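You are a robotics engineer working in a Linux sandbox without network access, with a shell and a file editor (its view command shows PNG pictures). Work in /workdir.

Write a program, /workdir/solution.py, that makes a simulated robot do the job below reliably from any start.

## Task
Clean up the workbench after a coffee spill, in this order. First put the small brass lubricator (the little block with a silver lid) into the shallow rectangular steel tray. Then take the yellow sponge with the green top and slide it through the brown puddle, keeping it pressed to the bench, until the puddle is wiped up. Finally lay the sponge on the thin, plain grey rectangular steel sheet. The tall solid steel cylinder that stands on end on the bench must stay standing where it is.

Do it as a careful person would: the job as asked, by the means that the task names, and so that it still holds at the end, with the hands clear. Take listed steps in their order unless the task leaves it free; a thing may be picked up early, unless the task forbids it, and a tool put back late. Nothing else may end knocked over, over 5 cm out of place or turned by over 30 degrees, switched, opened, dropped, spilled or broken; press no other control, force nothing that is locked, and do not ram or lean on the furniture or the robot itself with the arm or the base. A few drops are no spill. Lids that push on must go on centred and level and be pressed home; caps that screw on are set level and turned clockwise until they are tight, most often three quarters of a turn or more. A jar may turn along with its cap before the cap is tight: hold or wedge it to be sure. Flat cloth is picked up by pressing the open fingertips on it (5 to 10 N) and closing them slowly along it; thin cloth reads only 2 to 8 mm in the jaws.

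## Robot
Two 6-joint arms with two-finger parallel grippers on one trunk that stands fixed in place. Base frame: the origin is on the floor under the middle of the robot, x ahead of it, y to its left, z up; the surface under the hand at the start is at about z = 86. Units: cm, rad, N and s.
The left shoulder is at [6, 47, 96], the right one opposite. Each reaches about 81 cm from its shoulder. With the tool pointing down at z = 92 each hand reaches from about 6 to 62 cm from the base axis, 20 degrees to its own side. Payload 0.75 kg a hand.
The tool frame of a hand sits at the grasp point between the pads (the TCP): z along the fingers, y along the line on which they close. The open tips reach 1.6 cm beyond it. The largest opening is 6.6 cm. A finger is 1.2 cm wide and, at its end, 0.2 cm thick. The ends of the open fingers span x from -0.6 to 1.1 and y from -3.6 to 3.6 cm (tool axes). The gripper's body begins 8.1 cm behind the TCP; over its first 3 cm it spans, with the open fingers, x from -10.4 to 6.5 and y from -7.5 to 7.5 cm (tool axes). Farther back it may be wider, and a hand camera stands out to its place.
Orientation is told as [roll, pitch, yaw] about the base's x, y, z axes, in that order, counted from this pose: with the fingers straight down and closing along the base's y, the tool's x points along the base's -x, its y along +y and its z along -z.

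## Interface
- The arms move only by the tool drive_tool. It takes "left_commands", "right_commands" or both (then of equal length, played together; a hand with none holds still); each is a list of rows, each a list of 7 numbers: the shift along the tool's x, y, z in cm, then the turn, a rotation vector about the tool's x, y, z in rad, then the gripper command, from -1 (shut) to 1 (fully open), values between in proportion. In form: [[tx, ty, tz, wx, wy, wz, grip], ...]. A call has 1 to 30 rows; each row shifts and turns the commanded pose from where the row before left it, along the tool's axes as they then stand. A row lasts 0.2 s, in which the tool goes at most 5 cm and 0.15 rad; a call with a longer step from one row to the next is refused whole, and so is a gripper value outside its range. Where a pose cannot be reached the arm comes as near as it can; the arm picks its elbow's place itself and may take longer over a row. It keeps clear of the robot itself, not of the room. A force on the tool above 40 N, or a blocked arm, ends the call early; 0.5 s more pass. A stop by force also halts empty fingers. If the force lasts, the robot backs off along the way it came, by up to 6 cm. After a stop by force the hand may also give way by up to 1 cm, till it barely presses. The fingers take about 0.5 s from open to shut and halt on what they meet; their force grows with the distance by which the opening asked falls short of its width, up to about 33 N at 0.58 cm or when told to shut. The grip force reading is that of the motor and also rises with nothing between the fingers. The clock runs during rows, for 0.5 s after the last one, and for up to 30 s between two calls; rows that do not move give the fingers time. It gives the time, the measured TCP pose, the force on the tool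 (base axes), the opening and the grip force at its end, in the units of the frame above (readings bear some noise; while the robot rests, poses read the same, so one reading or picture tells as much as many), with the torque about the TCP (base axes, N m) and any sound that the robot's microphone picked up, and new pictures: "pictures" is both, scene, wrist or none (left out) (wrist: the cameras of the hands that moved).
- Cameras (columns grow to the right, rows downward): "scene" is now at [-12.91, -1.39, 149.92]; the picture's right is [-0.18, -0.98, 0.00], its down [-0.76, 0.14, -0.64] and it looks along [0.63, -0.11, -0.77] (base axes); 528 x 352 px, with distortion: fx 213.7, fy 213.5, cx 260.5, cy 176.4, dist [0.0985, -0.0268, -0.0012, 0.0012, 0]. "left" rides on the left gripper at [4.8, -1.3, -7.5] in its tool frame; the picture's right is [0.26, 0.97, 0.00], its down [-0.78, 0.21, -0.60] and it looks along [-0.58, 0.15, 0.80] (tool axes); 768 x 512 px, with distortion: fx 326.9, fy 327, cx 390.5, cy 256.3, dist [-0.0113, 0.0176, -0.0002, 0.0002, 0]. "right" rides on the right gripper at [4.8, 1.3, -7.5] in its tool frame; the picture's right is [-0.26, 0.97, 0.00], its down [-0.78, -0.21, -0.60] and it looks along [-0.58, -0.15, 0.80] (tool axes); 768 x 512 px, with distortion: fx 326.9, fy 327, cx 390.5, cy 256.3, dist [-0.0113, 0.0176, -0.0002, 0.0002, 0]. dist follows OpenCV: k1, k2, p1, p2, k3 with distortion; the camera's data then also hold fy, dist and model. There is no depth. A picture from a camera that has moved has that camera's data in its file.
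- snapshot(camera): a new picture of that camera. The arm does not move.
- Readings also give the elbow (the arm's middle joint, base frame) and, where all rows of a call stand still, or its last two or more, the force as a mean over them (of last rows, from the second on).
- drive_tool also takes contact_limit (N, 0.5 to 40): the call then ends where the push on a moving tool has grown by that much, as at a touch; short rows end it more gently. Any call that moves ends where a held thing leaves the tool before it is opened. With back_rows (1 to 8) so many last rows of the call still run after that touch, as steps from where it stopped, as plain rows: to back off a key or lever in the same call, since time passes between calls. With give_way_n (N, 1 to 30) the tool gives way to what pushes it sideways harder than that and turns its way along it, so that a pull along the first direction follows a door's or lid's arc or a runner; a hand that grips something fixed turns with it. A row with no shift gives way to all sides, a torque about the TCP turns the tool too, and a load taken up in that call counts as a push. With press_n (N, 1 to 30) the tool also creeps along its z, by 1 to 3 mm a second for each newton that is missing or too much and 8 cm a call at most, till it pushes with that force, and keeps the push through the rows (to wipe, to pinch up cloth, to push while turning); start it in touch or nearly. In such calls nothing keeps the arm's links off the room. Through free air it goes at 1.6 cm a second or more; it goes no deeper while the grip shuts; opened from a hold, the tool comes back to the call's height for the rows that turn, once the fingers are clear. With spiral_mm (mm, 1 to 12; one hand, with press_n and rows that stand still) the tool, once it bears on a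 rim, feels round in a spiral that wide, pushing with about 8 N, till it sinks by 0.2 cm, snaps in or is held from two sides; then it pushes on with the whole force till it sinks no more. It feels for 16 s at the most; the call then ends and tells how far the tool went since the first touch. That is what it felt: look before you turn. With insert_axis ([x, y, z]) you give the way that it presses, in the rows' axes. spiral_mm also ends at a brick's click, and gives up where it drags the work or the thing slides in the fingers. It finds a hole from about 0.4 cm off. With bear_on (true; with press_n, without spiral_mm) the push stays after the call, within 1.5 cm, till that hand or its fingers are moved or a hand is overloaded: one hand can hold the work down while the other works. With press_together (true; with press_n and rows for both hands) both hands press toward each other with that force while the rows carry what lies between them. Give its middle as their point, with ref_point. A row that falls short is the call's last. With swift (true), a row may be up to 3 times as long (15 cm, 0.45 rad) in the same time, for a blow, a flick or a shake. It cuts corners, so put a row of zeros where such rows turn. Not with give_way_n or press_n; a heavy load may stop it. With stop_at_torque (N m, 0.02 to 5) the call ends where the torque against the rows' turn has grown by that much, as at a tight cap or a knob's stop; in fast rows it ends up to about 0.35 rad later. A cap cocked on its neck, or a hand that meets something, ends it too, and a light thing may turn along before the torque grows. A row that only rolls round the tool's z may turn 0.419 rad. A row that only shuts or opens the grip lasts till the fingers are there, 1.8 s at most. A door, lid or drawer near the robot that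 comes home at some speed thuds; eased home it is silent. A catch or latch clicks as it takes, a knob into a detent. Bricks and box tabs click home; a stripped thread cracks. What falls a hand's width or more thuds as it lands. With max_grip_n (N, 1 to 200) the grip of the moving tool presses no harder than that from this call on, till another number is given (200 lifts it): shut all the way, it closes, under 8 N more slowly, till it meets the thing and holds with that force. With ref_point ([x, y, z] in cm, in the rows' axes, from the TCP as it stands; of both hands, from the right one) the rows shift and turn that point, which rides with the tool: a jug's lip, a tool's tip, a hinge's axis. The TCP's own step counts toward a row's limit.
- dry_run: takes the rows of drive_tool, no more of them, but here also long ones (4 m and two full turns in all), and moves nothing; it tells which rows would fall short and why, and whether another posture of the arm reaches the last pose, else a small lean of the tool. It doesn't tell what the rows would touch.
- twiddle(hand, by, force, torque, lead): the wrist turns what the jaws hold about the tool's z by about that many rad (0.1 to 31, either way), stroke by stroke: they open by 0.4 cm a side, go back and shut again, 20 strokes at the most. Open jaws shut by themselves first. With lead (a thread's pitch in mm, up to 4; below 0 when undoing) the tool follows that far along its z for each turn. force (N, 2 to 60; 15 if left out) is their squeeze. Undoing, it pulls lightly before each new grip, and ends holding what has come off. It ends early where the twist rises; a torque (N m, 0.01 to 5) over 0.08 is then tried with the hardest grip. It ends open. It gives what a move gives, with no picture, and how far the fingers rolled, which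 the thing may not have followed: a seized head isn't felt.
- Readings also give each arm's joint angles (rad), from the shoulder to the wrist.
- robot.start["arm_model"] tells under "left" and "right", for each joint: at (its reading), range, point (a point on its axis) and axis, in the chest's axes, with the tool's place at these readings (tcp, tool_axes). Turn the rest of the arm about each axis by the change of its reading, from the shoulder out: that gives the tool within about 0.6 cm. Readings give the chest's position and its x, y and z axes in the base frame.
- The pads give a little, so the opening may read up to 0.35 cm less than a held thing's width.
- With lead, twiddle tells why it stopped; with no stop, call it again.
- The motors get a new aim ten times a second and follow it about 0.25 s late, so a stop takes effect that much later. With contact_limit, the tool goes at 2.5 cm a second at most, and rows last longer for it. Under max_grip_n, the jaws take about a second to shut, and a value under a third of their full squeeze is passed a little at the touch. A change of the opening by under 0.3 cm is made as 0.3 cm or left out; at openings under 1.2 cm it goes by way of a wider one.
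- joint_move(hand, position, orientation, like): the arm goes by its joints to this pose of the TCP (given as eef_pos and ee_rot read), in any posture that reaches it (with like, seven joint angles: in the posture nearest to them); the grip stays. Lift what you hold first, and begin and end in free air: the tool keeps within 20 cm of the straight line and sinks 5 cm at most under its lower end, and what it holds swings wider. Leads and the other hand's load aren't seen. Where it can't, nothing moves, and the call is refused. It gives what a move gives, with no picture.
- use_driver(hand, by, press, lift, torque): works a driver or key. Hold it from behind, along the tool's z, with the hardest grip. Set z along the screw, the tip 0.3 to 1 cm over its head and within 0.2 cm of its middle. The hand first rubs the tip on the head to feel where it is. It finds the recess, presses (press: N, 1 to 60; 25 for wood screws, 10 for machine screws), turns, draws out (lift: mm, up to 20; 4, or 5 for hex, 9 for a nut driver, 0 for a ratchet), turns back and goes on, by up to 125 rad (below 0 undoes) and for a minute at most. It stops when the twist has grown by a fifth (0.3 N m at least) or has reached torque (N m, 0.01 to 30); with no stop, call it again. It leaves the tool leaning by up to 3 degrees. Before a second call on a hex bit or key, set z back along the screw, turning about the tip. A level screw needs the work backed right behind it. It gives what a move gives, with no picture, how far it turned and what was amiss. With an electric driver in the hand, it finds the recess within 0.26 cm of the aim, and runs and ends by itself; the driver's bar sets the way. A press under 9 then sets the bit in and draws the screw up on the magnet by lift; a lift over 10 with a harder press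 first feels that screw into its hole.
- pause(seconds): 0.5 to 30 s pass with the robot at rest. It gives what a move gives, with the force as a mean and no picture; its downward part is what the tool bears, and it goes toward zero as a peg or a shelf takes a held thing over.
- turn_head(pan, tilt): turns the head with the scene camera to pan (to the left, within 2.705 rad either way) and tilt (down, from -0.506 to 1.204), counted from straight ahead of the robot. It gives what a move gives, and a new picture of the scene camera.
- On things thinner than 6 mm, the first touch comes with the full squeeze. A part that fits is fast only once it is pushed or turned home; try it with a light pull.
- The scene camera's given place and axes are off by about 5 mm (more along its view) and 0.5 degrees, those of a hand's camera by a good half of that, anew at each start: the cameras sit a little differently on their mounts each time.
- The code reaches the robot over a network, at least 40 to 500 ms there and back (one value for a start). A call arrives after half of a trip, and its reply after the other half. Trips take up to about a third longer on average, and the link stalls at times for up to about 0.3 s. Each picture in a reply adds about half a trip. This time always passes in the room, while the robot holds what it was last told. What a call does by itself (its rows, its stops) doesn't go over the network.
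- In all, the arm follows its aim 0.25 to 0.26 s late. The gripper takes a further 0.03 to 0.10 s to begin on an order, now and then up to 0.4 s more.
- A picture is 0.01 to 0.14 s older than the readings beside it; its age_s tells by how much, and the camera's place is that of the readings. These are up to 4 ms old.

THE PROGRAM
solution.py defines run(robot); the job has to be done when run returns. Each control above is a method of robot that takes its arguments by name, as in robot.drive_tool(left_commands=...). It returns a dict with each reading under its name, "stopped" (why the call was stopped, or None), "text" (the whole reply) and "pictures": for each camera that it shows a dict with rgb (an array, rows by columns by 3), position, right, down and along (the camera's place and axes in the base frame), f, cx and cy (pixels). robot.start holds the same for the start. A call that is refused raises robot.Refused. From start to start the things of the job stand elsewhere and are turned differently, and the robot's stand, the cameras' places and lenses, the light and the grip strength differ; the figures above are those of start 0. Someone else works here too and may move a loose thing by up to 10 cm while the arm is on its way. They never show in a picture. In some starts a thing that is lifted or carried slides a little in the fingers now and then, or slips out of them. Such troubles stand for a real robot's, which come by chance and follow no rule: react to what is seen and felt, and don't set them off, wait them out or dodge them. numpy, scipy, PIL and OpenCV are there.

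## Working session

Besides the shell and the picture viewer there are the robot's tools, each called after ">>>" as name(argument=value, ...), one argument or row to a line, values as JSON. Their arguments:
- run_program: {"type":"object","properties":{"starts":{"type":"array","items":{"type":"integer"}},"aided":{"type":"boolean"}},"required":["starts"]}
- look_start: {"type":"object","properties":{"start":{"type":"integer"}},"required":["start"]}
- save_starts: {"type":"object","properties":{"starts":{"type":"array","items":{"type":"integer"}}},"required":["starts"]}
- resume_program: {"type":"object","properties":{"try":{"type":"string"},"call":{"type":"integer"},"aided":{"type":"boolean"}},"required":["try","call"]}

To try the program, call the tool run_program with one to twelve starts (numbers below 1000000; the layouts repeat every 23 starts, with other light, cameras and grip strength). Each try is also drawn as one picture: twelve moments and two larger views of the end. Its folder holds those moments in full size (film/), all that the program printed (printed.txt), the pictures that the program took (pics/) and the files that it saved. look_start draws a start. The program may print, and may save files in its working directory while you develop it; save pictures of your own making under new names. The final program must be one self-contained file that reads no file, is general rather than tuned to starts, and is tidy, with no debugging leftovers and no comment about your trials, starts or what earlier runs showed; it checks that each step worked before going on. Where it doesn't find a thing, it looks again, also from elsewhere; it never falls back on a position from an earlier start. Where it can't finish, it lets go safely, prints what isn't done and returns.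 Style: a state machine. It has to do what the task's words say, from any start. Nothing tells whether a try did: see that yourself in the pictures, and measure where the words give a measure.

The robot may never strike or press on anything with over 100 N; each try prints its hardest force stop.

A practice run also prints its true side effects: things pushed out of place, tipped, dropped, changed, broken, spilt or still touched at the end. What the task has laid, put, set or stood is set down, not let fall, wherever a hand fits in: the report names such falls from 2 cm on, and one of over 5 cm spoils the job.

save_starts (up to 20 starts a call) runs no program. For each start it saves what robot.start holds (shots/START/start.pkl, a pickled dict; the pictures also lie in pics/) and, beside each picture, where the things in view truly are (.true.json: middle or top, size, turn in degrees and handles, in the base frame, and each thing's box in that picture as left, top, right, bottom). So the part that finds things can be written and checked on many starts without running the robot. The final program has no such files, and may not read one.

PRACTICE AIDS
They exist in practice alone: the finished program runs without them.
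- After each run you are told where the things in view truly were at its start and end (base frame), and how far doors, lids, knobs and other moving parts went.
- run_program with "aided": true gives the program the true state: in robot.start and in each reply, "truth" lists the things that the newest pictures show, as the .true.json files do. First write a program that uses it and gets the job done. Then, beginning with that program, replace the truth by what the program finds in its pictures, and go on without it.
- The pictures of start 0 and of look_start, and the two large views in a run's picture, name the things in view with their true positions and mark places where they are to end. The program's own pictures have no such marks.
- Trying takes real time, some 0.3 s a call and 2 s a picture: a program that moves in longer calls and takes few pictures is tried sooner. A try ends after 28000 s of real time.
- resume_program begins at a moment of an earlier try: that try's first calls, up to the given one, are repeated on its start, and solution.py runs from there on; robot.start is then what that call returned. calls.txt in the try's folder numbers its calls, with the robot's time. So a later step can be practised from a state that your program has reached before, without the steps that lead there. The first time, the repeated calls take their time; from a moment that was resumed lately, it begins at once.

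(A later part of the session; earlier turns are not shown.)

```bash
cd /workdir && cat src/a_head.py src/b_view.py
```

```text
"""Clean up a coffee spill: lubricator into the tray, wipe the puddle, sponge onto the sheet."""
import collections
import functools
import itertools

import cv2
import numpy as np
from scipy.optimize import least_squares
from scipy.spatial import cKDTree
from scipy.spatial.transform import Rotation

BENCH = 86.0
UP = np.array([0.0, 0.0, 1.0])
TOOL_DOWN = np.diag([-1.0, 1.0, -1.0])


def spin(rotvec):
    return cv2.Rodrigues(np.asarray(rotvec, float))[0]


def rotvec(matrix):
    return Rotation.from_matrix(matrix).as_rotvec()


def flat(angle):
    return np.array([np.cos(angle), np.sin(angle), 0.0])


def bearing(vector):
    return float(np.arctan2(vector[1], vector[0]))


def wrap(angle, period=2 * np.pi):
    return (angle + period / 2) % period - period / 2


def at(point, z):
    return np.array([point[0], point[1], z], float)


def apart(a, b):
    return float(np.hypot(a[0] - b[0], a[1] - b[1]))


def bench_grid(low, high, step, z=BENCH):
    x, y = np.meshgrid(np.arange(low[0], high[0], step), np.arange(low[1], high[1], step), indexing="ij")
    return np.stack([x, y, np.full(x.shape, float(z))], -1)


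def lookup(image, pixels):
    """Bilinear samples of an image at an array of pixels of any shape."""
    uv = np.asarray(pixels, np.float32).reshape(-1, 2)
    count = len(uv)
    uv = np.concatenate([uv, np.zeros((-count % 1024, 2), np.float32)]).reshape(-1, 1024, 2)
    values = cv2.remap(image, uv, None, cv2.INTER_LINEAR)
    return values.reshape((-1,) + image.shape[2:])[:count].reshape(np.shape(pixels)[:-1] + image.shape[2:])


def climb(score, start, steps, levels, span=3):
    """Grid search that halves its steps at each level; score(rows of parameters, scale of the steps)."""
    offsets = np.array(list(itertools.product(range(-span, span + 1), repeat=len(start))), float)
    best, top = np.array(start, float), 0.0
    for level in range(levels):
        tried = best + offsets * steps * 0.5 ** level
        scores = score(tried, 0.5 ** level)
        best, top = tried[scores.argmax()], float(scores.max())
    return best, top


# ---------------------------------------------------------------- cameras

class View:
    """A picture with its camera. `error` (shift, turn about `pivot`) corrects the pose that was read."""

    def __init__(self, picture, pivot=None, position=None):
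        self.rgb = picture["rgb"].astype(np.float32)
        self.matrix = np.array([[picture["f"], 0, picture["cx"]],
                                [0, picture.get("fy", picture["f"]), picture["cy"]], [0, 0, 1.0]])
        self.dist = np.array(picture.get("dist", np.zeros(5)), float)
        self.read_axes = spin(rotvec(np.array([picture["right"], picture["down"], picture["along"]], float).T))
        self.read_position = np.array(picture["position"] if position is None else position, float)
        self.on_hand = pivot is not None
        self.pivot = np.array(pivot, float) if self.on_hand else self.read_position
        self.correct(np.zeros(6))
        self.clear = self._not_robot()

    def _not_robot(self):
        value = cv2.blur(self.rgb.max(2), (5, 5))
        if not self.on_hand:
            return np.ones(value.shape, np.float32)
        red, green, blue = np.moveaxis(cv2.blur(self.rgb, (5, 5)), -1, 0)
        grey = (red - blue < 0.3 * value + 4) & (green - np.maximum(red, blue) < 0.12 * value + 2)
        dark = grey & (value < 0.42 * np.percentile(value, 85))
        dark = cv2.morphologyEx(dark.astype(np.uint8), cv2.MORPH_OPEN, np.ones((11, 11), np.uint8))
        return 1 - cv2.dilate(dark, np.ones((13, 13), np.uint8)).astype(np.float32)

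    def placed(self, error):
        turn = spin(error[3:])
        return turn @ self.read_axes, self.pivot + error[:3] + turn @ (self.read_position - self.pivot)

    def correct(self, error):
        self.error = np.array(error, float)
        self.axes, self.position = self.placed(self.error)

    @property
    def height(self):
        return self.position[2] - BENCH

    def pixels(self, local):
        """Pixels of points that are given in the camera's own axes."""
        depth = np.maximum(local[..., 2], 1e-3)
        x, y = np.clip(local[..., 0] / depth, -1.8, 1.8), np.clip(local[..., 1] / depth, -1.8, 1.8)
        k1, k2, p1, p2, k3 = self.dist
        r2 = np.minimum(x * x + y * y, 2.6)
        gain = 1 + r2 * (k1 + r2 * (k2 + r2 * k3))
        u = x * gain + 2 * p1 * x * y + p2 * (r2 + 2 * x * x)
        v = y * gain + p1 * (r2 + 2 * y * y) + 2 * p2 * x * y
        return np.stack([u, v], -1) * self.matrix.diagonal()[:2] + self.matrix[:2, 2]

    def project(self, points):
        return self.pixels((np.asarray(points, float) - self.position) @ self.axes)

    def sample(self, image, points):
        return lookup(image, self.project(points))

    def sees(self, points):
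        return self.sample(self.clear, points) > 0.99

    def drop(self, points, z):
        """Where the lines of sight through these points cross the height z."""
        rays = np.asarray(points, float) - self.position
        return self.position + rays * (z - self.position[2]) / rays[..., 2:]

    def tints(self):
        """Logarithms of red over green, blue over green, and green, counted from the bare bench's."""
        red, green, blue = np.moveaxis(np.log(cv2.GaussianBlur(self.rgb, (0, 0), 0.6) + 4), -1, 0)
        tints = np.stack([red - green, blue - green, green], -1)
        grid = bench_grid((28, -45), (60, 42), 0.7)
        samples = self.sample(tints, grid)[self.sees(grid)]
        if len(samples) < 50:
            samples = tints[::8, ::8].reshape(-1, 3)
        warmth = samples[:, 0] - samples[:, 1]
        return tints - np.median(samples[np.abs(warmth - np.percentile(warmth, 70)) < 0.15], axis=0)

    def texture(self, grid, step):
        """The bench's fine pattern as seen from straight above, and where it is in sight."""
        image = np.log(self.rgb + 12)
        blur = 0.4 * step * self.matrix[0, 0] / self.height
        if blur > 0.5:
            image = cv2.GaussianBlur(image, (0, 0), blur)
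        seen = self.sees(grid) & (np.linalg.norm(grid[..., :2] - self.position[:2], axis=-1) < 2.2 * self.height)
        weight = seen.astype(np.float32)
        top = self.sample(image, grid) * weight[..., None]
        fine, wide = (cv2.GaussianBlur(top, (0, 0), s) / (cv2.GaussianBlur(weight, (0, 0), s)[..., None] + 1e-4)
                      for s in (0.9, 4.0))
        return (fine - wide) * weight[..., None], seen


class Ties:
    """Patches of the bench that two views both show."""

    def __init__(self, old, new, step, reach, half=12):
        self.old, self.new, self.height = old, new, new.height
        grid = bench_grid(np.maximum(new.position[:2] - 2.2 * new.height, [19, -70]),
                          np.minimum(new.position[:2] + 2.2 * new.height, [68, 70]), step)
        (first, seen_first), (second, seen_second) = old.texture(grid, step), new.texture(grid, step)
        n = int(np.ceil(reach / step))
        first = cv2.copyMakeBorder(first, n, n, n, n, cv2.BORDER_CONSTANT)
        both = seen_first & seen_second
        found = []
        for i, j in itertools.product(*(range(half, size - half, half) for size in both.shape)):
            patch = np.s_[i - half:i + half + 1, j - half:j + half + 1]
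            if both[patch].mean() < 0.85:
                continue
            window = first[i - half:i + half + 1 + 2 * n, j - half:j + half + 1 + 2 * n]
            peak = self._peak(cv2.matchTemplate(window, second[patch], cv2.TM_CCOEFF_NORMED))
            if peak:
                found.append([*grid[i, j], *(grid[i, j, :2] + (peak[0] - n) * step), BENCH, *peak[1].ravel() / step])
        found = np.array(found).reshape(-1, 10)
        self.rays = (found[:, 3:6] - old.position) @ old.axes, (found[:, :3] - new.position) @ new.axes
        self.weights = found[:, 6:].reshape(-1, 2, 2)

    @staticmethod
    def _peak(scores):
        """The best match's place and, from the peak's sharpness, its weight in each direction."""
        i, j = np.unravel_index(scores.argmax(), scores.shape)
        if scores[i, j] < 0.55 or not (0 < i < scores.shape[0] - 1 and 0 < j < scores.shape[1] - 1):
            return None
        q = scores[i - 1:i + 2, j - 1:j + 2].astype(float)
        mixed = (q[0, 2] + q[2, 0] - q[0, 0] - q[2, 2]) / 4
        bend, ways = np.linalg.eigh([[2 * q[1, 1] - q[0, 1] - q[2, 1], mixed],
                                     [mixed, 2 * q[1, 1] - q[1, 0] - q[1, 2]]])
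        bend = np.maximum(bend, 1e-4)
        shift = ways @ (ways.T @ [(q[2, 1] - q[0, 1]) / 2, (q[1, 2] - q[1, 0]) / 2] / bend)
        return np.array([i, j]) + np.clip(shift, -1, 1), 3 * (ways * np.sqrt(bend / (1.03 - q[1, 1]))).T

    def gaps(self, errors):
        spots = []
        for view, rays in zip((self.old, self.new), self.rays):
            axes, position = view.placed(errors.get(view, view.error))
            way = rays @ axes.T
            spots.append(position[:2] + way[:, :2] * (BENCH - position[2]) / np.minimum(way[:, 2:], -1e-3))
        return (spots[0] - spots[1]) * self.height / (position[2] - BENCH)

    def misfit(self, errors):
        return np.einsum("nij,nj->ni", self.weights, self.gaps(errors))

    def agreeing(self):
        return int((np.linalg.norm(self.misfit({}), axis=1) < 2).sum())


def adjust(views, ties, softness):
    """Correct the poses of these hand views until their patches of the bench coincide."""
    def residuals(x):
        errors = dict(zip(views, x.reshape(-1, 6)))
        parts = [error / [0.7, 0.7, 0.7, 0.08, 0.08, 0.08] for error in errors.values()]
        for tie in ties:
            misfit = tie.misfit(errors)
            size = (misfit ** 2).sum(1, keepdims=True) / softness ** 2 + 1e-9
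            parts.append((misfit * np.sqrt(np.log1p(size) / size)).ravel())
        return np.concatenate(parts)

    fit = least_squares(residuals, np.concatenate([view.error for view in views]), max_nfev=25,
                        x_scale=np.tile([1, 1, 1, 0.05, 0.05, 0.05], len(views)))
    for view, error in zip(views, fit.x.reshape(-1, 6)):
        view.correct(error)


def turn_to_match(ties):
    """Turn a hand view about the fingertips to where most of its patches vote for."""
    view = ties.new
    gaps = ties.gaps({})
    slopes = np.stack([(ties.gaps({view: view.error + 0.01 * way}) - gaps) / 0.01 for way in np.eye(6)[3:]], -1)
    turns = np.radians(list(itertools.product(range(-10, 11), repeat=3)))
    left = gaps + np.einsum("nij,kj->kni", slopes, turns)
    votes = np.exp(-(left ** 2).sum(-1) / 0.7).sum(1) - np.linalg.norm(turns, axis=1)
    view.correct(view.error + np.r_[0, 0, 0, turns[votes.argmax()]])


FINGER_OUTLINE = np.array([[1.42, 4.53, -1.0], [0.93, 3.3, 1.6], [-0.12, 3.3, 1.6], [-0.98, 3.52, -1.0]])


def camera_mount(views, place, axes):
    """Where a hand's camera sits in the tool frame, from the outline of the open fingertips."""
    lens = views[0]
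    share = np.linspace(0.08, 0.92, 14)[:, None]
    points, normals = [], []
    for outline in (FINGER_OUTLINE, FINGER_OUTLINE * [1, -1, 1]):
        corners = lens.pixels((outline - place) @ axes)
        for k in range(3):
            normal = (corners[k + 1] - corners[k])[::-1] * [1, -1]
            normal *= np.sign(normal @ (corners[k:k + 2].mean(0) - corners.mean(0))) / np.linalg.norm(normal)
            points.append(outline[k] + share * (outline[k + 1] - outline[k]))
            normals.append(np.tile(normal, (len(share), 1)))
    points, normals = np.concatenate(points), np.concatenate(normals)
    values = [np.log(view.rgb.max(2) + 10) for view in views]

    def score(places, scale):
        uv = lens.pixels((points - places[:, None]) @ axes)
        out = normals * max(0.8, 5 * scale)
        return sum(np.tanh((lookup(value, uv + out) - lookup(value, uv - out)) / 0.7).mean(1) for value in values)

    rough, _ = climb(score, place, 0.13, 1, span=7)
    return climb(score, rough, 0.13, 5, span=2)[0]
```

```bash
cd /workdir && cat src/c_find.py
```

```text
# ---------------------------------------------------------------- finding things

STEEL, GREEN, YELLOW, SHAFT = (-0.22, 0.32), (-0.63, 0.0), (-0.11, -0.27), (-0.03, 0.05, -0.45)
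TABLE = bench_grid((18, -70), (80, 62), 0.5)


class Slab:
    """A rectangular thing: its size, the heights between which it shows its colour, and that colour."""

    def __init__(self, length, width, low, high, colour):
        self.half, self.low, self.high, self.colour = np.array([length, width]) / 2, BENCH + low, BENCH + high, colour


TRAY, SHEET, SPONGE = Slab(15, 10, 2.2, 2.2, STEEL), Slab(16, 11, 0, 0.3, STEEL), Slab(9.4, 6.4, 2.6, 3.2, GREEN)
TRAY_FLOOR = BENCH + 0.4
BILLET_RADIUS, BILLET_TOP = 2.0, BENCH + 14


class Found:
    """Where a thing is: its middle, the bearing of its long side, and how well the picture bears that out."""

    def __init__(self, centre, yaw, score, face="top"):
        self.centre, self.yaw, self.score, self.face = np.array(centre, float), float(yaw), float(score), face

    def local(self, points):
        return ((np.asarray(points, float) - self.centre) @ spin([0, 0, self.yaw]))[..., :2]

    def outside(self, points, half):
        """Distance of points from the outline; below zero within it."""
        excess = np.abs(self.local(points)) - half
        return np.linalg.norm(np.maximum(excess, 0), axis=-1) + np.minimum(excess.max(-1), 0)


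def patch_of(x, y, z, step):
    return bench_grid((x[0], y[0]), (x[1] + 1e-6, y[1] + 1e-6), step, z).reshape(-1, 3)


def lay_out(rows, points):
    """Model points (x, y, height) for each row (x, y, yaw), or for one found thing."""
    if isinstance(rows, Found):
        return lay_out(np.array([[*rows.centre[:2], rows.yaw]]), points)[0]
    cos, sin = np.cos(rows[:, 2:3]), np.sin(rows[:, 2:3])
    x, y, z = np.moveaxis(points, -1, 0)
    return np.stack([rows[:, :1] + cos * x - sin * y, rows[:, 1:2] + sin * x + cos * y, z + 0 * cos], -1)


def peaks(response, grid, count, spacing):
    response, found = response.copy(), []
    for _ in range(count):
        index = np.unravel_index(response.argmax(), response.shape)
        found.append((grid[index], float(response[index]), index))
        response[np.linalg.norm(grid[..., :2] - grid[index][:2], axis=-1) < spacing] = -9
    return found


def likeness(view, colour):
    """One at this colour, zero at the bench's and at any other."""
    gap = np.linalg.norm(view.tints[..., :2] - np.float32(colour), axis=-1)
    return np.clip(1.25 - 1.4 * gap / np.float32(np.linalg.norm(colour)), 0, 1)


def fit_slab(view, slab, guess):
    """Fit the outline of a rectangular thing to the edges of its colour; from close by, its height as well."""
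    image = likeness(view, slab.colour)
    normals = np.repeat([[0, 1, 0], [0, -1, 0], [1, 0, 0], [-1, 0, 0]], [14, 14, 9, 9], axis=0)
    along = np.concatenate([np.linspace(-0.78, 0.78, count) for count in (14, 14, 9, 9)])[:, None]
    edge = (normals + along * np.abs(normals[:, [1, 0, 2]])) * [*slab.half, 0]
    facing = (guess.local(view.position) - edge[:, :2]) * normals[:, :2]
    edge[:, 2] = np.where(facing.sum(1) > 0, slab.low, slab.high)
    pixel = np.linalg.norm(view.position - guess.centre) / view.matrix[0, 0]
    sight = (guess.centre - view.position) / (guess.centre - view.position)[2]

    def contrast(rows, width):
        inner, outer = (view.project(lay_out(rows, edge + way * normals) + rows[:, 3:, None] * sight)
                        for way in (-width, width))
        seen = lookup(view.clear, inner) * lookup(view.clear, outer)
        return (lookup(image, inner) - lookup(image, outer)) * seen, seen

    steps = np.array([0.5, 0.5, 0.06, 0.4 if view.height < 20 else 0])
    best, _ = climb(lambda rows, scale: contrast(rows, max(1.5 * pixel, 0.5 * scale))[0].mean(1),
                    [*guess.centre[:2], guess.yaw, 0], steps, 6, span=2)
    edges, seen = contrast(best[None], 1.5 * pixel + 0.1)
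    return Found(at(best, slab.high) + best[3] * sight, best[2], edges.sum() / max(seen.sum(), 0.6 * seen.size))


def find_slabs(view, slab, count=1):
    """The likeliest places of a rectangular thing anywhere in the picture."""
    grid = TABLE + [0, 0, (slab.low + slab.high) / 2 - BENCH]
    top = view.sample(likeness(view, slab.colour), grid)
    patch = bench_grid((-11, -11), (11.1, 11.1), 0.5)
    yaws = np.arange(0, np.pi, np.pi / 24)
    responses = []
    for yaw in yaws:
        gap = Found((0, 0, 0), yaw, 0).outside(patch, slab.half)
        inner, ring = gap < 0, (gap > 0.5) & (gap < 2)
        responses.append(cv2.filter2D(top, -1, inner / inner.sum() - ring / ring.sum()))
    responses = np.array(responses)
    return [fit_slab(view, slab, Found(point, yaws[responses[(np.s_[:], *index)].argmax()], value))
            for point, value, index in peaks(responses.max(0), grid, count, 10) if value > 0.45]


def track_slab(view, slab, last):
    """Find a rectangular thing again, where it was or a hand's breadth from there."""
    fits = [fit_slab(view, slab, last)] + find_slabs(view, slab, 2)
    best = max((fit for fit in fits if apart(fit.centre, last.centre) < 14), key=lambda fit: fit.score)
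    return best if best.score > 0.35 else None


def moved_slab(view, slab, last):
    """The place of a partly hidden thing: the known one, unless it clearly shows somewhere else."""
    found = track_slab(view, slab, last)
    return found if found and found.score > 0.55 and apart(found.centre, last.centre) > 2 else last


def find_sponge(view):
    """The sponge, with the face that is up. On its side, its green face looks to the right of its yaw."""
    green, yellow = (likeness(view, colour) * view.clear for colour in (GREEN, YELLOW))
    grid, half = TABLE + 2.5 * UP, np.array([*SPONGE.half, 1.6])
    fits = []
    for spot, value, _ in peaks(cv2.blur(view.sample(green + yellow, grid), (13, 13)), grid, 2, 12):
        probes = bench_grid(spot[:2] - 11, spot[:2] + 11, 0.45, spot[2])
        probes = probes[view.sees(probes)]
        greens, yellows = view.sample(green, probes), view.sample(yellow, probes)

        def overlap(rows, _, roll, height):
            axes = Rotation.from_euler("ZX", np.c_[rows[:, 2], np.full(len(rows), roll)]).as_matrix()
            eye = (view.position - np.c_[rows[:, :2], np.full(len(rows), height)])[:, None] @ axes
            rays = (probes - view.position) @ axes + 1e-9
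            enter, leave = (-eye - np.sign(rays) * half) / rays, (-eye + np.sign(rays) * half) / rays
            enter = enter.max(-1)
            hit = enter < leave.min(-1)
            shared = (hit * np.where(eye[..., 2] + enter * rays[..., 2] > 1.0, greens, yellows)).sum(1)
            return shared / (hit.sum(1) + (greens + yellows).sum() - shared)

        for face, roll, height in (("top", 0, 1.6), ("side", np.pi / 2, 3.2), ("bottom", np.pi, 1.6)) * (value > 0.3):
            score = functools.partial(overlap, roll=roll, height=BENCH + height)
            rows = np.array([[*view.drop(spot, BENCH + height)[:2], yaw] for yaw in np.arange(24) * np.pi / 12])
            best, top = climb(score, rows[score(rows, 1).argmax()], np.array([0.6, 0.6, 0.12]), 3, span=2)
            fits.append(Found(at(best, BENCH + 2 * height), best[2], top, face))
    return max((fit for fit in fits if fit.score > 0.5), key=lambda fit: fit.score, default=None)


def find_steel(view):
    """The tray and the sheet, each or None. The sheet is evenly lit, while the tray's walls shade its inside."""
    inside = patch_of((-6.9, 6.9), (-4.6, 4.6), BENCH + 0.6, 0.4)
    trays, sheets = [], []
    for thing in find_slabs(view, SHEET, 3):
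        if view.sample(view.tints[..., 2], lay_out(thing, inside)).std() < 0.06:
            sheets.append(thing)
        else:
            trays.append(fit_slab(view, TRAY, thing))
    return [max((thing for thing in kind if thing.score > 0.4), key=lambda thing: thing.score, default=None)
            for kind in (trays, sheets)]


def find_billet(view):
    """The standing cylinder: a light steel top on a dull shaft that is darker than the bench round its foot."""
    steel, light = likeness(view, STEEL), view.tints[..., 2]
    dull = np.exp(-(((view.tints - np.float32(SHAFT)) / np.float32([0.12, 0.2, 0.22])) ** 2).sum(-1))
    ring = np.array([flat(angle) for angle in np.arange(8) * np.pi / 4])
    heights = np.linspace(BENCH + 0.7, BILLET_TOP - 3, 8)[:, None] * UP

    def score(rows, _):
        foot = np.c_[rows, np.zeros(len(rows))][:, None]
        away = (foot - view.position) * [1, 1, 0]
        away /= np.linalg.norm(away, axis=-1, keepdims=True)
        across = np.cross(UP, away)

        def step(inner, outer):
            rise = view.sample(light, foot + outer) - view.sample(light, foot + inner)
            return np.tanh(np.maximum(rise, -rise - 0.25) / 0.3).mean(1)

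        outline = sum(step(heights[:5] + 1.4 * way, heights[:5] + 2.6 * way) for way in (across, -across))
        outline += step(heights[0] - 2 * away, BENCH * UP - 2.8 * away)
        shaft = sum(view.sample(dull, foot + heights + gap * across).mean(1) for gap in (-1.2, 0, 1.2)) / 3
        lid = view.sample(steel, foot + BILLET_TOP * UP + 1.3 * ring).mean(1)
        return shaft * (0.3 + outline) / 3.3 * (0.2 + 0.8 * lid)

    spots = TABLE[TABLE[..., 0] < 72][:, :2]
    best, top = climb(score, spots[score(spots, 1).argmax()], 0.25, 2)
    return Found(at(best, BENCH), 0, top) if top > 0.3 else None


def fit_lid(view, near, floor):
    """The upright lubricator by the two silver plates of its lid; its yaw points to the brighter one."""
    steel, z = likeness(view, STEEL), floor + 3
    plates = [patch_of(x, (-0.8, 0.8), z, 0.2) for x in ((-1.15, -0.75), (-0.05, 0.35))]
    gap = patch_of((-0.4, -0.4), (-0.8, 0.8), z, 0.2)
    border = np.concatenate([patch_of((x, x), (-0.8, 0.8), z, 0.2) for x in (-1.6, 0.8)]
                            + [patch_of((-1.2, 0.4), (y, y), z, 0.2) for y in (-1.25, 1.25)])

    def mean(image, rows, points):
        return view.sample(image, lay_out(rows, points)).mean(1)

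    def score(rows, _):
        lid = np.minimum(*(mean(steel, rows, plate) for plate in plates))
        return lid - 0.4 * mean(steel, rows, gap) - 0.8 * mean(steel, rows, border)

    rows = np.array([[*(near + 0.4 * flat(yaw))[:2], yaw] for yaw in np.arange(12) * np.pi / 12])
    fits = [climb(score, row, np.array([0.15, 0.15, 0.12]), 3, span=2) for row in rows[np.argsort(-score(rows, 1))[:4]]]
    best, top = max(fits, key=lambda fit: fit[1])
    if np.subtract(*(mean(view.tints[..., 2], best[None], plate) for plate in plates)) > 0:
        best = np.array([*(best - 0.8 * flat(best[2]))[:2], best[2] + np.pi])
    return Found(at(best, floor + 1.5), best[2], top)


def find_lid(view, near, radius, floor=BENCH):
    grid = bench_grid(near[:2] - radius - 2, near[:2] + radius + 2, 0.2, floor + 3)
    steel = view.sample(likeness(view, STEEL) * view.clear, grid)
    response = 1.5 * cv2.blur(steel, (9, 9)) - 2 * cv2.blur(steel, (21, 21))
    fits = [fit_lid(view, point, floor) for point, value, _ in peaks(response, grid, 5, 2) if value > 0.15]
    return max(fits, key=lambda fit: fit.score, default=None)


def find_block(view, near, radius):
    found = find_lid(view, near, radius)
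    return found if found and found.score > 0.52 else None


def brass_in_tray(view, tray):
    """Whether a lump of brass, with steel all round it, shows through the tray's opening."""
    grid = bench_grid(tray.centre[:2] - 12, tray.centre[:2] + 12, 0.2, TRAY.high)
    warmth = view.sample(view.tints[..., 0] - view.tints[..., 1], grid)
    brass = ((warmth > -0.2) & view.sees(grid) & (tray.outside(grid, TRAY.half) < -0.6)).astype(np.uint8)
    _, labels, stats, middles = cv2.connectedComponentsWithStats(cv2.morphologyEx(brass, cv2.MORPH_CLOSE, np.ones((5, 5))))
    return any(2.5 < area * 0.04 < 20 and tray.outside(grid[int(i), int(j)], TRAY.half) < -1.3
               for area, (j, i) in zip(stats[1:, cv2.CC_STAT_AREA], middles[1:]))


def block_candidates(view, count=4):
    """Small dark things on bare bench, those with a silver top first."""
    light = view.sample(view.tints[..., 2], TABLE + UP)
    warmth = view.sample(view.tints[..., 0] - view.tints[..., 1], TABLE + UP)
    lid = cv2.blur(view.sample(likeness(view, STEEL), TABLE + 3 * UP), (3, 3))
    patch = np.linalg.norm(bench_grid((-5, -5), (5.1, 5.1), 0.5)[..., :2], axis=-1)
    ring = ((patch > 3) & (patch < 4.5)).astype(np.float32)
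    bare = cv2.filter2D(((light > -0.35) & (np.abs(warmth) < 0.2)).astype(np.float32), -1, ring / ring.sum())
    dark = np.clip(-cv2.blur(light, (3, 3)), 0, 0.6)
    response = (dark + 0.5 * lid) * bare ** 2 * (TABLE[..., 0] < 66) * (np.abs(TABLE[..., 1]) < 45)
    return [Found(point, 0, value) for point, value, _ in peaks(response, TABLE + 1.5 * UP, count, 5) if value > 0.25]


def wetness(view, points):
    """One where coffee stands, less where only a film is left; shadows and grey stains give zero."""
    tints = view.sample(view.tints, points)
    return np.minimum((tints[..., 0] - 0.02) / 0.2, -tints[..., 2] / 0.35) * view.sees(points)


def find_puddle(view):
    """Points of the bench that the puddle covers, or None."""
    grid = bench_grid((20, -45), (68, 45), 0.4)
    wet = cv2.morphologyEx((wetness(view, grid) > 0.45).astype(np.uint8), cv2.MORPH_CLOSE, np.ones((3, 3)))
    count, labels, stats, _ = cv2.connectedComponentsWithStats(wet)
    areas = stats[1:, cv2.CC_STAT_AREA] * 0.16
    return grid[labels == 1 + areas.argmax()] if count > 1 and areas.max() > 15 else None


def remains(view, puddle):
    """What is still wet where the puddle was, or None."""
    grid = bench_grid(puddle.min(0)[:2] - 3, puddle.max(0)[:2] + 3, 0.3)
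    wet = (wetness(view, grid) > 0.3) & within(grid, puddle, 1.5)
    return grid[wet] if wet.sum() * 0.09 > 0.4 else None


def within(grid, points, radius):
    return cKDTree(np.reshape(points, (-1, 3))[:, :2]).query(grid[..., :2])[0] < radius


def room_map(mask):
    """For each cell of TABLE, the distance to the nearest marked one; below zero within the marked ones."""
    mask = mask.astype(np.uint8)
    return 0.5 * (cv2.distanceTransform(1 - mask, cv2.DIST_L2, 5) - cv2.distanceTransform(mask, cv2.DIST_L2, 5))


def room_at(room, points):
    cells = (np.asarray(points)[..., :2] - TABLE[0, 0, :2]) / 0.5
    return lookup(room, np.clip(cells, 0, np.array(room.shape) - 1)[..., ::-1])


def clutter(view):
    """Cells of TABLE that are not bare bench, and among them those of dark machinery, which may stand tall."""
    tints = view.sample(view.tints, TABLE)
    odd = (np.linalg.norm(tints[..., :2], axis=-1) > 0.2) | (tints[..., 2] < -0.6)
    dark = (tints[..., 2] < -0.3) & (tints[..., 1] - tints[..., 0] > 0.25)
    return odd, cv2.morphologyEx(dark.astype(np.uint8), cv2.MORPH_OPEN, np.ones((3, 3))) > 0
```

```bash
cd /workdir && cat src/d_arm.py src/e_plan.py
```

```text
# ---------------------------------------------------------------- arms
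# A pose is (x, y, z, heading, lean, side) of the point between the fingertips: the fingers point down and close
# across the heading, then swing forward by lean and to the left by side.

TIP = np.array([0.4, 0.0, 1.6])
UPPER_ARM, FOREARM, WRIST_TO_TIP = 30.6, 30.0, np.array([0.4, 0.0, 21.6])
JAWS = 6.6
RISKY = 10.0
FRICTION = np.array([3.0, 0.0, 0.0, 7.0, 2.7, 3.0, 3.0]) / 1000
FRICTION_PER_REACH = np.array([0, 0.38, 0, 0, 0, 0, 0]) / 1000
MOST_CHANGE = np.array([0.8, 0.8, 0.8, 0.03, 0.03, 0.03])


def pose_at(point, heading, lean=0.0, side=0.0):
    return np.array([*point, heading, lean, side], float)


def axes_of(poses):
    angles = np.asarray(poses)[..., [3, 5, 4]] * [1, 1, -1]
    turns = Rotation.from_euler("ZXY", angles.reshape(-1, 3)).as_matrix()
    return (turns @ TOOL_DOWN).reshape(angles.shape[:-1] + (3, 3))


def shifted(frame, change):
    """A (point, axes) pair after a change (shift, turn)."""
    return frame[0] + change[:3], spin(change[3:]) @ frame[1]


def offset(start, end):
    return np.r_[end[0] - start[0], rotvec(end[1] @ start[1].T)]


def backed_off(poses, rise):
    """The same poses, drawn back along the fingers until they are this much higher."""
    fingers = axes_of(poses)[..., 2]
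    return poses + np.concatenate([fingers * rise / fingers[..., 2:], 0 * fingers], -1)


def line(start, end, step):
    """Poses from start (left out) to end, no more than step apart and within a row's turn."""
    gap = end - start
    count = max(1, int(np.ceil(max(np.linalg.norm(gap[:3]) / step, np.abs(gap[3:]).sum() / 0.12))))
    return start + gap * np.arange(1, count + 1)[:, None] / count


def gripper_hull():
    rim = [(x, y) for x in np.linspace(-10.4, 6.5, 7) for y in np.linspace(-7.5, 7.5, 7) if abs(y) > 7 or abs(x + 2) > 8]
    body = [(x, y, z) for x, y in rim for z in (-8.1, -13)] + [(6.5, 0, -6.5)]
    fingers = [(x, y * way, z) for x, y, z in ((0.4, 3.6, 1.6), (2, 5, -2), (-1.5, 5, -2), (0, 6, -5)) for way in (-1, 1)]
    return np.array(body + fingers) - TIP


HULL = gripper_hull()


class Room:
    """What the arms have to keep clear of. Until the cylinder is found, it may stand anywhere."""

    def __init__(self, billet=None, machinery=np.zeros(TABLE.shape[:2])):
        self.billet, self.machinery = billet, room_map(machinery)

    def billet_gap(self, points):
        above = points[..., 2] - BILLET_TOP
        if self.billet is None:
            return above + 2
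        across = np.linalg.norm(points[..., :2] - self.billet.centre[:2], axis=-1) - BILLET_RADIUS
        return np.hypot(np.maximum(across, 0), np.maximum(above, 0)) + np.minimum(np.maximum(across, above), 0)

    def risk(self, shoulder, poses):
        """Zero for an easy pose, above RISKY for one that is out of reach or comes too close to something."""
        poses = np.asarray(poses).reshape(-1, 6)
        axes = axes_of(poses)
        wrist = poses[:, :3] - axes @ WRIST_TO_TIP
        span = wrist - shoulder
        length = np.linalg.norm(span, axis=1, keepdims=True)
        outward = span / length
        upward = UP - outward * outward[:, 2:]
        upward /= np.linalg.norm(upward, axis=1, keepdims=True)
        along = np.minimum((length ** 2 + UPPER_ARM ** 2 - FOREARM ** 2) / (2 * length), UPPER_ARM)
        elbow = shoulder + along * outward + np.sqrt(UPPER_ARM ** 2 - along ** 2) * upward
        forearm = (wrist - elbow) / np.linalg.norm(wrist - elbow, axis=1, keepdims=True)
        bend = np.arccos(np.clip((forearm * axes[..., 2]).sum(1), -1, 1))
        roll = np.abs(poses[:, 3] - np.arctan2(span[:, 1], span[:, 0]))
        links = np.stack([elbow + share * (wrist - elbow) for share in np.linspace(0, 1, 11)]
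                         + [wrist + reach * axes[..., 2] for reach in (3, 6)], 1)
        hull = poses[:, None, :3] + HULL @ axes.transpose(0, 2, 1)
        gap = np.minimum(self.billet_gap(hull).min(1), self.billet_gap(links).min(1) - 3.5)
        crowding = np.clip(np.minimum(2.5 - room_at(self.machinery, hull), BENCH + 13 - hull[..., 2]), 0, 4)
        lowest = hull[:, HULL[:, 2] < -8, 2].min(1)

        def ramp(value, easy, limit):
            return RISKY * np.maximum((value - easy) / (limit - easy), 0) ** 2

        return (ramp(length[:, 0], 56.5, 60.0) + ramp(length[:, 0], 24, 17) + ramp(bend, 1.95, 2.2) + ramp(bend, 0.5, 0.2)
                + ramp(roll, 1.3, 2.6) + ramp(gap, 6, 1) + ramp(lowest, BENCH + 4.5, BENCH + 3) + 2 * crowding.mean(1))


class Setback(Exception):
    """A move ended early, or a step did not come out as planned."""


class Hand:
    """One arm. Its readings are corrected by `error`, which every look at the bench renews.

    The soft joints trail their command. `lead` is how far each is driven ahead to make up for its friction, and
    `sag` (shift, turn) is what then still lies between the aim and the hand."""

    def __init__(self, robot, name):
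        self.robot, self.name, self.reply = robot, name, robot.start
        self.model = robot.start["arm_model"][name]
        self.shoulder = np.array([6.0, 47.0 if name == "left" else -47.0, 96.0])
        self.error, self.opening = np.zeros(6), JAWS
        self.views, self.ties = [], []
        self.start_afresh()
        tip, axes = self.reading()
        view = View(self.reply["pictures"][name], tip)
        self.mount = camera_mount([view], axes.T @ (view.position - tip) + TIP, axes.T @ view.axes) - TIP

    def start_afresh(self):
        self.aim = self.sent = self.reading()
        self.lead, self.sag = np.zeros(7), np.zeros(6)

    def reading(self):
        axes = Rotation.from_euler("xyz", self.reply[self.name + "_ee_rot"]).as_matrix() @ TOOL_DOWN
        return self.reply[self.name + "_eef_pos"] + axes @ TIP, axes

    @property
    def width(self):
        return self.reply[self.name + "_gripper_width"]

    @property
    def squeeze(self):
        return self.reply[self.name + "_grasp_force"]

    def radial(self, point):
        return bearing(np.asarray(point)[:3] - self.shoulder)

    def pose(self):
        tip, axes = shifted(self.reading(), self.error)
        heading, side, lean = Rotation.from_matrix(axes @ TOOL_DOWN).as_euler("ZXY")
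        return pose_at(tip, self.radial(tip) + wrap(heading - self.radial(tip)), -lean, side)

    def jacobian(self, angles):
        """How the fingertips shift and turn with each joint."""
        tip = self.model["tcp"] + TIP @ self.model["tool_axes"]
        points, axes = np.array([*self.model["point"], tip]), np.array(self.model["axis"])
        for k, change in enumerate(angles - self.model["at"]):
            turn = spin(axes[k] * change)
            points[k + 1:] = points[k] + (points[k + 1:] - points[k]) @ turn.T
            axes[k + 1:] = axes[k + 1:] @ turn.T
        return np.r_[np.cross(axes, points[-1] - points[:-1]).T, axes.T]

    def steps_to(self, tip, axes):
        """The rows, less their grip, that take the commanded pose there."""
        now, steps = self.sent[1], []
        shift, turn = tip - axes @ TIP - (self.sent[0] - now @ TIP), rotvec(now.T @ axes)
        count = max(1, int(np.ceil(max(np.linalg.norm(shift) / 4.8, np.linalg.norm(turn) / 0.145))))
        for _ in range(count):
            steps.append([*(now.T @ shift / count).tolist(), *(turn / count).tolist()])
            now = now @ spin(turn / count)
        self.sent = tip, axes
        return steps

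    def drive(self, steps, **options):
        rows = [step + [2 * self.opening / JAWS - 1] for step in steps]
        for first in range(0, len(rows), 30):
            self.reply = self.robot.drive_tool(**{self.name + "_commands": rows[first:first + 30]}, pictures="none",
                                               **options)
            trouble = self.reply["stopped"] or ("out of reach" if "out of reach" in self.reply["text"] else None)
            if trouble:
                self.start_afresh()
                raise Setback(f"the {self.name} arm stopped: {trouble}")

    def follow(self, poses):
        angles, steps = np.array(self.reply[self.name + "_joint angles"]), []
        for pose in poses:
            aim = shifted(shifted((pose[:3], axes_of(pose)), -self.error), self.sag)
            jacobian = self.jacobian(angles)
            turns = np.linalg.pinv(jacobian, 1e-3) @ offset(self.aim, aim)
            friction = FRICTION + FRICTION_PER_REACH * apart(pose, self.shoulder)
            lead = np.clip(self.lead + 20 * turns, -friction, friction)
            if not steps and np.abs(lead - self.lead).max() > 0.004:
                steps += self.steps_to(*shifted(self.aim, jacobian @ lead))
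            angles += turns
            steps += self.steps_to(*shifted(aim, self.jacobian(angles) @ lead))
            self.aim, self.lead = aim, lead
        self.drive(steps)
        self.sag += np.clip(0.75 * (offset(self.reading(), self.aim) - self.sag), -MOST_CHANGE, MOST_CHANGE)

    def grip(self, opening, force=200, rows=7):
        self.opening = opening
        self.drive([[0.0] * 6] * rows, max_grip_n=force)

    def route(self, room, goal, cruise, step):
        """The safest of some ways to a pose, each at least as high as cruise; low ones are preferred."""
        start, ways = self.pose(), []
        across = np.r_[np.cross(UP, flat(bearing(goal - start))), 0, 0, 0]
        for extra, detour in itertools.product((0, 3, 7, 13, 20), (0, 5, -5, 10, -10, 16, -16)):
            first, last = (backed_off(end, max(0, cruise + extra - end[2])) for end in (start, goal))
            stops = [start, first, (first + last) / 2 + detour * across, last, goal]
            legs = [line(a, b, step) for a, b in zip(stops, stops[1:]) if np.abs(a - b).max() > 0.05]
            path = np.concatenate(legs + [goal[None]])
            ways.append((room.risk(self.shoulder, path).max() + 0.4 * extra + 0.05 * abs(detour), path))
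        path = min(ways, key=lambda way: way[0])[1]
        if room.risk(self.shoulder, path).max() > 1.5 * max(RISKY, room.risk(self.shoulder, start)[0]):
            raise Setback(f"the {self.name} arm has no safe way there")
        return path

    def travel(self, room, goal, cruise):
        self.follow(self.route(room, goal, cruise, 3.5))

    def miss(self, goal):
        """How far the fingertips are from a pose: along its heading, across it, and in height."""
        return np.abs((goal - self.pose())[:3] @ spin([0, 0, goal[3]]))

    def settle(self, goal, tolerance=(0.3, 0.15, 0.3)):
        for _ in range(6):
            if (self.miss(goal) < tolerance).all() and np.abs(wrap(goal - self.pose())[3:]).max() < 0.02:
                return
            self.follow([goal])

    def lower(self, goal, step=0.7, give=0.9):
        """Come straight down to a pose; False if something holds the hand back by give before it is there."""
        free = self.sag[2]
        for pose in [*line(backed_off(goal, self.pose()[2] - goal[2]), goal, step), goal, goal]:
            self.follow([pose])
            if free - self.sag[2] > give:
                return False
            if self.pose()[2] < goal[2] + 0.15:
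                break
        return True

    def rise(self, height, step=1.5):
        """Draw the hand back along its fingers until it is this high."""
        start = self.pose()
        if height > start[2] + 0.2:
            self.glide(line(start, backed_off(start, height - start[2]), step), 1)

    def glide(self, path, stretch=3):
        """Follow a path a few poses at a time, so that the sag is made up for on the way."""
        for first in range(0, len(path), stretch):
            self.follow(path[first:first + stretch])

    def glance(self):
        tip, axes = self.reading()
        view = View(self.robot.snapshot(camera=self.name)["pictures"][self.name], tip, tip + axes @ self.mount)
        view.correct(self.error)
        return view

    def look(self, scene, afresh=False):
        """Take a picture and find the hand's true pose by matching the bench in it with earlier pictures."""
        view = self.glance()
        if afresh or not self.views:
            self.views, self.ties = [], []
            view.correct(np.zeros(6))
            turn_to_match(Ties(scene, view, 0.35, 0.2 * view.height + 1, 10))
        for reach, softness in ((1.5, 3), (0.7, 1.5)):
            ties = [Ties(scene, view, 0.3, max(reach, 1.2))]
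            ties += [Ties(old, view, max(old.height, view.height) / 180, reach) for old in self.views[-2:]]
            adjust([view], ties, softness)
        if sum(tie.agreeing() for tie in ties) >= 10:
            self.views.append(view)
            self.ties += ties
            adjust(self.views, self.ties, 1.5)
            self.error = view.error.copy()
        view.correct(self.error)
        return view

# ---------------------------------------------------------------- choosing poses

CARRY = 4.0
LEANS = (0.0, 0.15, 0.3, 0.42, 0.55)
BLOCK_GRIP, SPONGE_GRIP = 1.0, 1.6


def pose_grid(points, headings, leans, sides=(0.0,)):
    return np.array([pose_at(*choice) for choice in itertools.product(points, headings, leans, sides)])


def effort(room, hand, poses, rise=CARRY):
    """How awkward it is to come down to each of these poses."""
    risk = np.maximum(room.risk(hand.shoulder, poses), room.risk(hand.shoulder, backed_off(poses, rise)))
    return risk + 0.2 * (poses[:, 3] - hand.radial(poses[:, :3].mean(0))) ** 2 + poses[:, 4] ** 2 + 25 * poses[:, 5] ** 2


def easiest(poses, costs):
    if costs.min() > 1.5 * RISKY:
        raise Setback("the place is out of safe reach")
    return poses[costs.argmin()]


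def matched(takes, take_costs, puts, put_costs):
    """The easiest way to take a thing, given that it has to be put down with the same lean."""
    return easiest(takes, take_costs + [put_costs[np.isclose(puts[:, 4], lean)].min() for lean in takes[:, 4]])


def viewpoint(room, hand, point, height):
    """A pose from which the hand's camera has this point well in front of the fingers."""
    poses = pose_grid([at(point, BENCH + height + extra) for extra in (0, 3)],
                      hand.radial(point) + np.array([0, -0.5, 0.5]), (0.0, 0.2, 0.4, 0.6))
    poses[:, :3] -= [flat(pose[3]) * (pose[2] - BENCH) * (0.2 + 0.8 * pose[4]) for pose in poses]
    return easiest(poses, effort(room, hand, poses, 0) + 0.2 * (poses[:, 2] - BENCH - height))


def block_takes(room, hand, block, things):
    """Grips on the lubricator, across its flat sides rather than over its nipple, and with room for the fingers."""
    radial = hand.radial(block.centre)
    headings = radial + wrap(block.yaw + np.arange(4) * np.pi / 2 - radial)
    poses = pose_grid([block.centre], headings, LEANS, (0, -0.12, 0.12, -0.25, 0.25))
    poses = backed_off(poses, BLOCK_GRIP - 1.7) + [0, 0, 0.2, 0, 0, 0]
    fingers = poses[:, None, :3] + axes_of(poses)[:, None, :, 1] * np.array([[-2.6], [2.6]])
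    cramped = np.clip(0.5 - room_at(things, fingers).min(1), 0, 1.5)
    return poses, effort(room, hand, poses) + 4 * np.sin(poses[:, 3] - block.yaw) ** 2 + 2 * cramped


def block_puts(room, hand, tray, leans):
    spots = lay_out(tray, patch_of((-3.5, 3.5), (-1, 1), TRAY_FLOOR + BLOCK_GRIP, 1))
    poses = pose_grid(spots, hand.radial(tray.centre) + np.arange(-1.6, 1.7, 0.2), leans, (0, -0.15, 0.15))
    return poses, effort(room, hand, poses) + 0.05 * (tray.local(poses[:, :3]) ** 2 @ [1, 4])


def sponge_takes(room, hand, sponge):
    radial = hand.radial(sponge.centre)
    headings = radial + wrap(sponge.yaw + np.array([0, np.pi]) - radial)
    poses = pose_grid([at(sponge.centre, BENCH + SPONGE_GRIP)], headings, LEANS[2:])
    return poses, effort(room, hand, poses)


def sponge_outline(grow=0.0):
    grid = np.array([(x, y, 0) for x in np.linspace(-1, 1, 9) for y in np.linspace(-1, 1, 7) if max(abs(x), abs(y)) == 1])
    return grid * [*(SPONGE.half + grow), 0]


def sponge_puts(room, hand, sheet, leans):
    spots = lay_out(sheet, patch_of((-3, 3), (-1.5, 1.5), SHEET.high + SPONGE_GRIP, 0.75))
    poses = pose_grid(spots, hand.radial(sheet.centre) + np.arange(-1.6, 1.65, 0.1), leans)
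    overhang = sheet.outside(lay_out(poses[:, [0, 1, 3]], sponge_outline()), SHEET.half).max(1)
    return poses, (effort(room, hand, poses) + 0.7 * np.maximum(overhang + 2.2, 0) ** 2
                   + 0.05 * (sheet.local(poses[:, :3]) ** 2).sum(1))


def plan_wipe(room, hand, wet, things, lean, margin):
    """Sideways strokes that start beside the wet points, cover them all and keep the margin from other things."""
    middle, plans = at((wet.min(0) + wet.max(0)) / 2, BENCH + SPONGE_GRIP), []
    cells = patch_of((-13, 13), (-13, 13), 0, 0.5)
    for heading, way in itertools.product(hand.radial(middle) + np.arange(-1.5, 1.55, 0.15), (1, -1)):
        frame = spin([0, 0, heading])
        spots = ((wet - middle) @ frame)[:, :2]
        footprint = np.concatenate([sponge_outline(), sponge_outline(-1.6)]) @ frame.T
        free = cells[room_at(things, (middle + cells @ frame.T)[:, None] + footprint).min(1) > margin]
        if not len(free):
            continue
        (near, right), (far, left) = spots.min(0), spots.max(0)
        spread = max(1.0, (far - near) / 2 - 2.2)
        stroke = np.arange(right - 4, left + 4.5, 1.0)
        wished = np.array([((near + far) / 2 + lane * spread, across, 0) for lane, order in ((0, way), (1, -way), (-1, way))
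                           for across in stroke[::order]])
        stops = free[np.linalg.norm(wished[:, None] - free, axis=-1).argmin(1)]
        depth = (SPONGE.half - np.abs(spots[:, None] - np.unique(stops, axis=0)[:, :2])).min(-1)
        missed = np.maximum(1 - np.clip(depth, 0, 1.5).sum(1) / 6, 0)
        stops = pose_grid(middle + stops @ frame.T, [heading], [lean])
        path = np.concatenate([stops[:1]] + [line(a, b, 1.2) for a, b in zip(stops, stops[1:]) if (a != b).any()])
        scrape = max(0.0, margin - room_at(things, path[:, None, :3] + footprint).min())
        landed_on = (Found(path[0, :3], heading, 0).outside(wet, SPONGE.half) < 0).mean()
        cost = 30 * missed.mean() + 3 * missed.max() + 2 * landed_on + 3 * scrape + effort(room, hand, path, 0).max()
        plans.append((cost, path))
    if not plans:
        raise Setback("there is no room to wipe")
    return min(plans, key=lambda plan: plan[0])[1]
```

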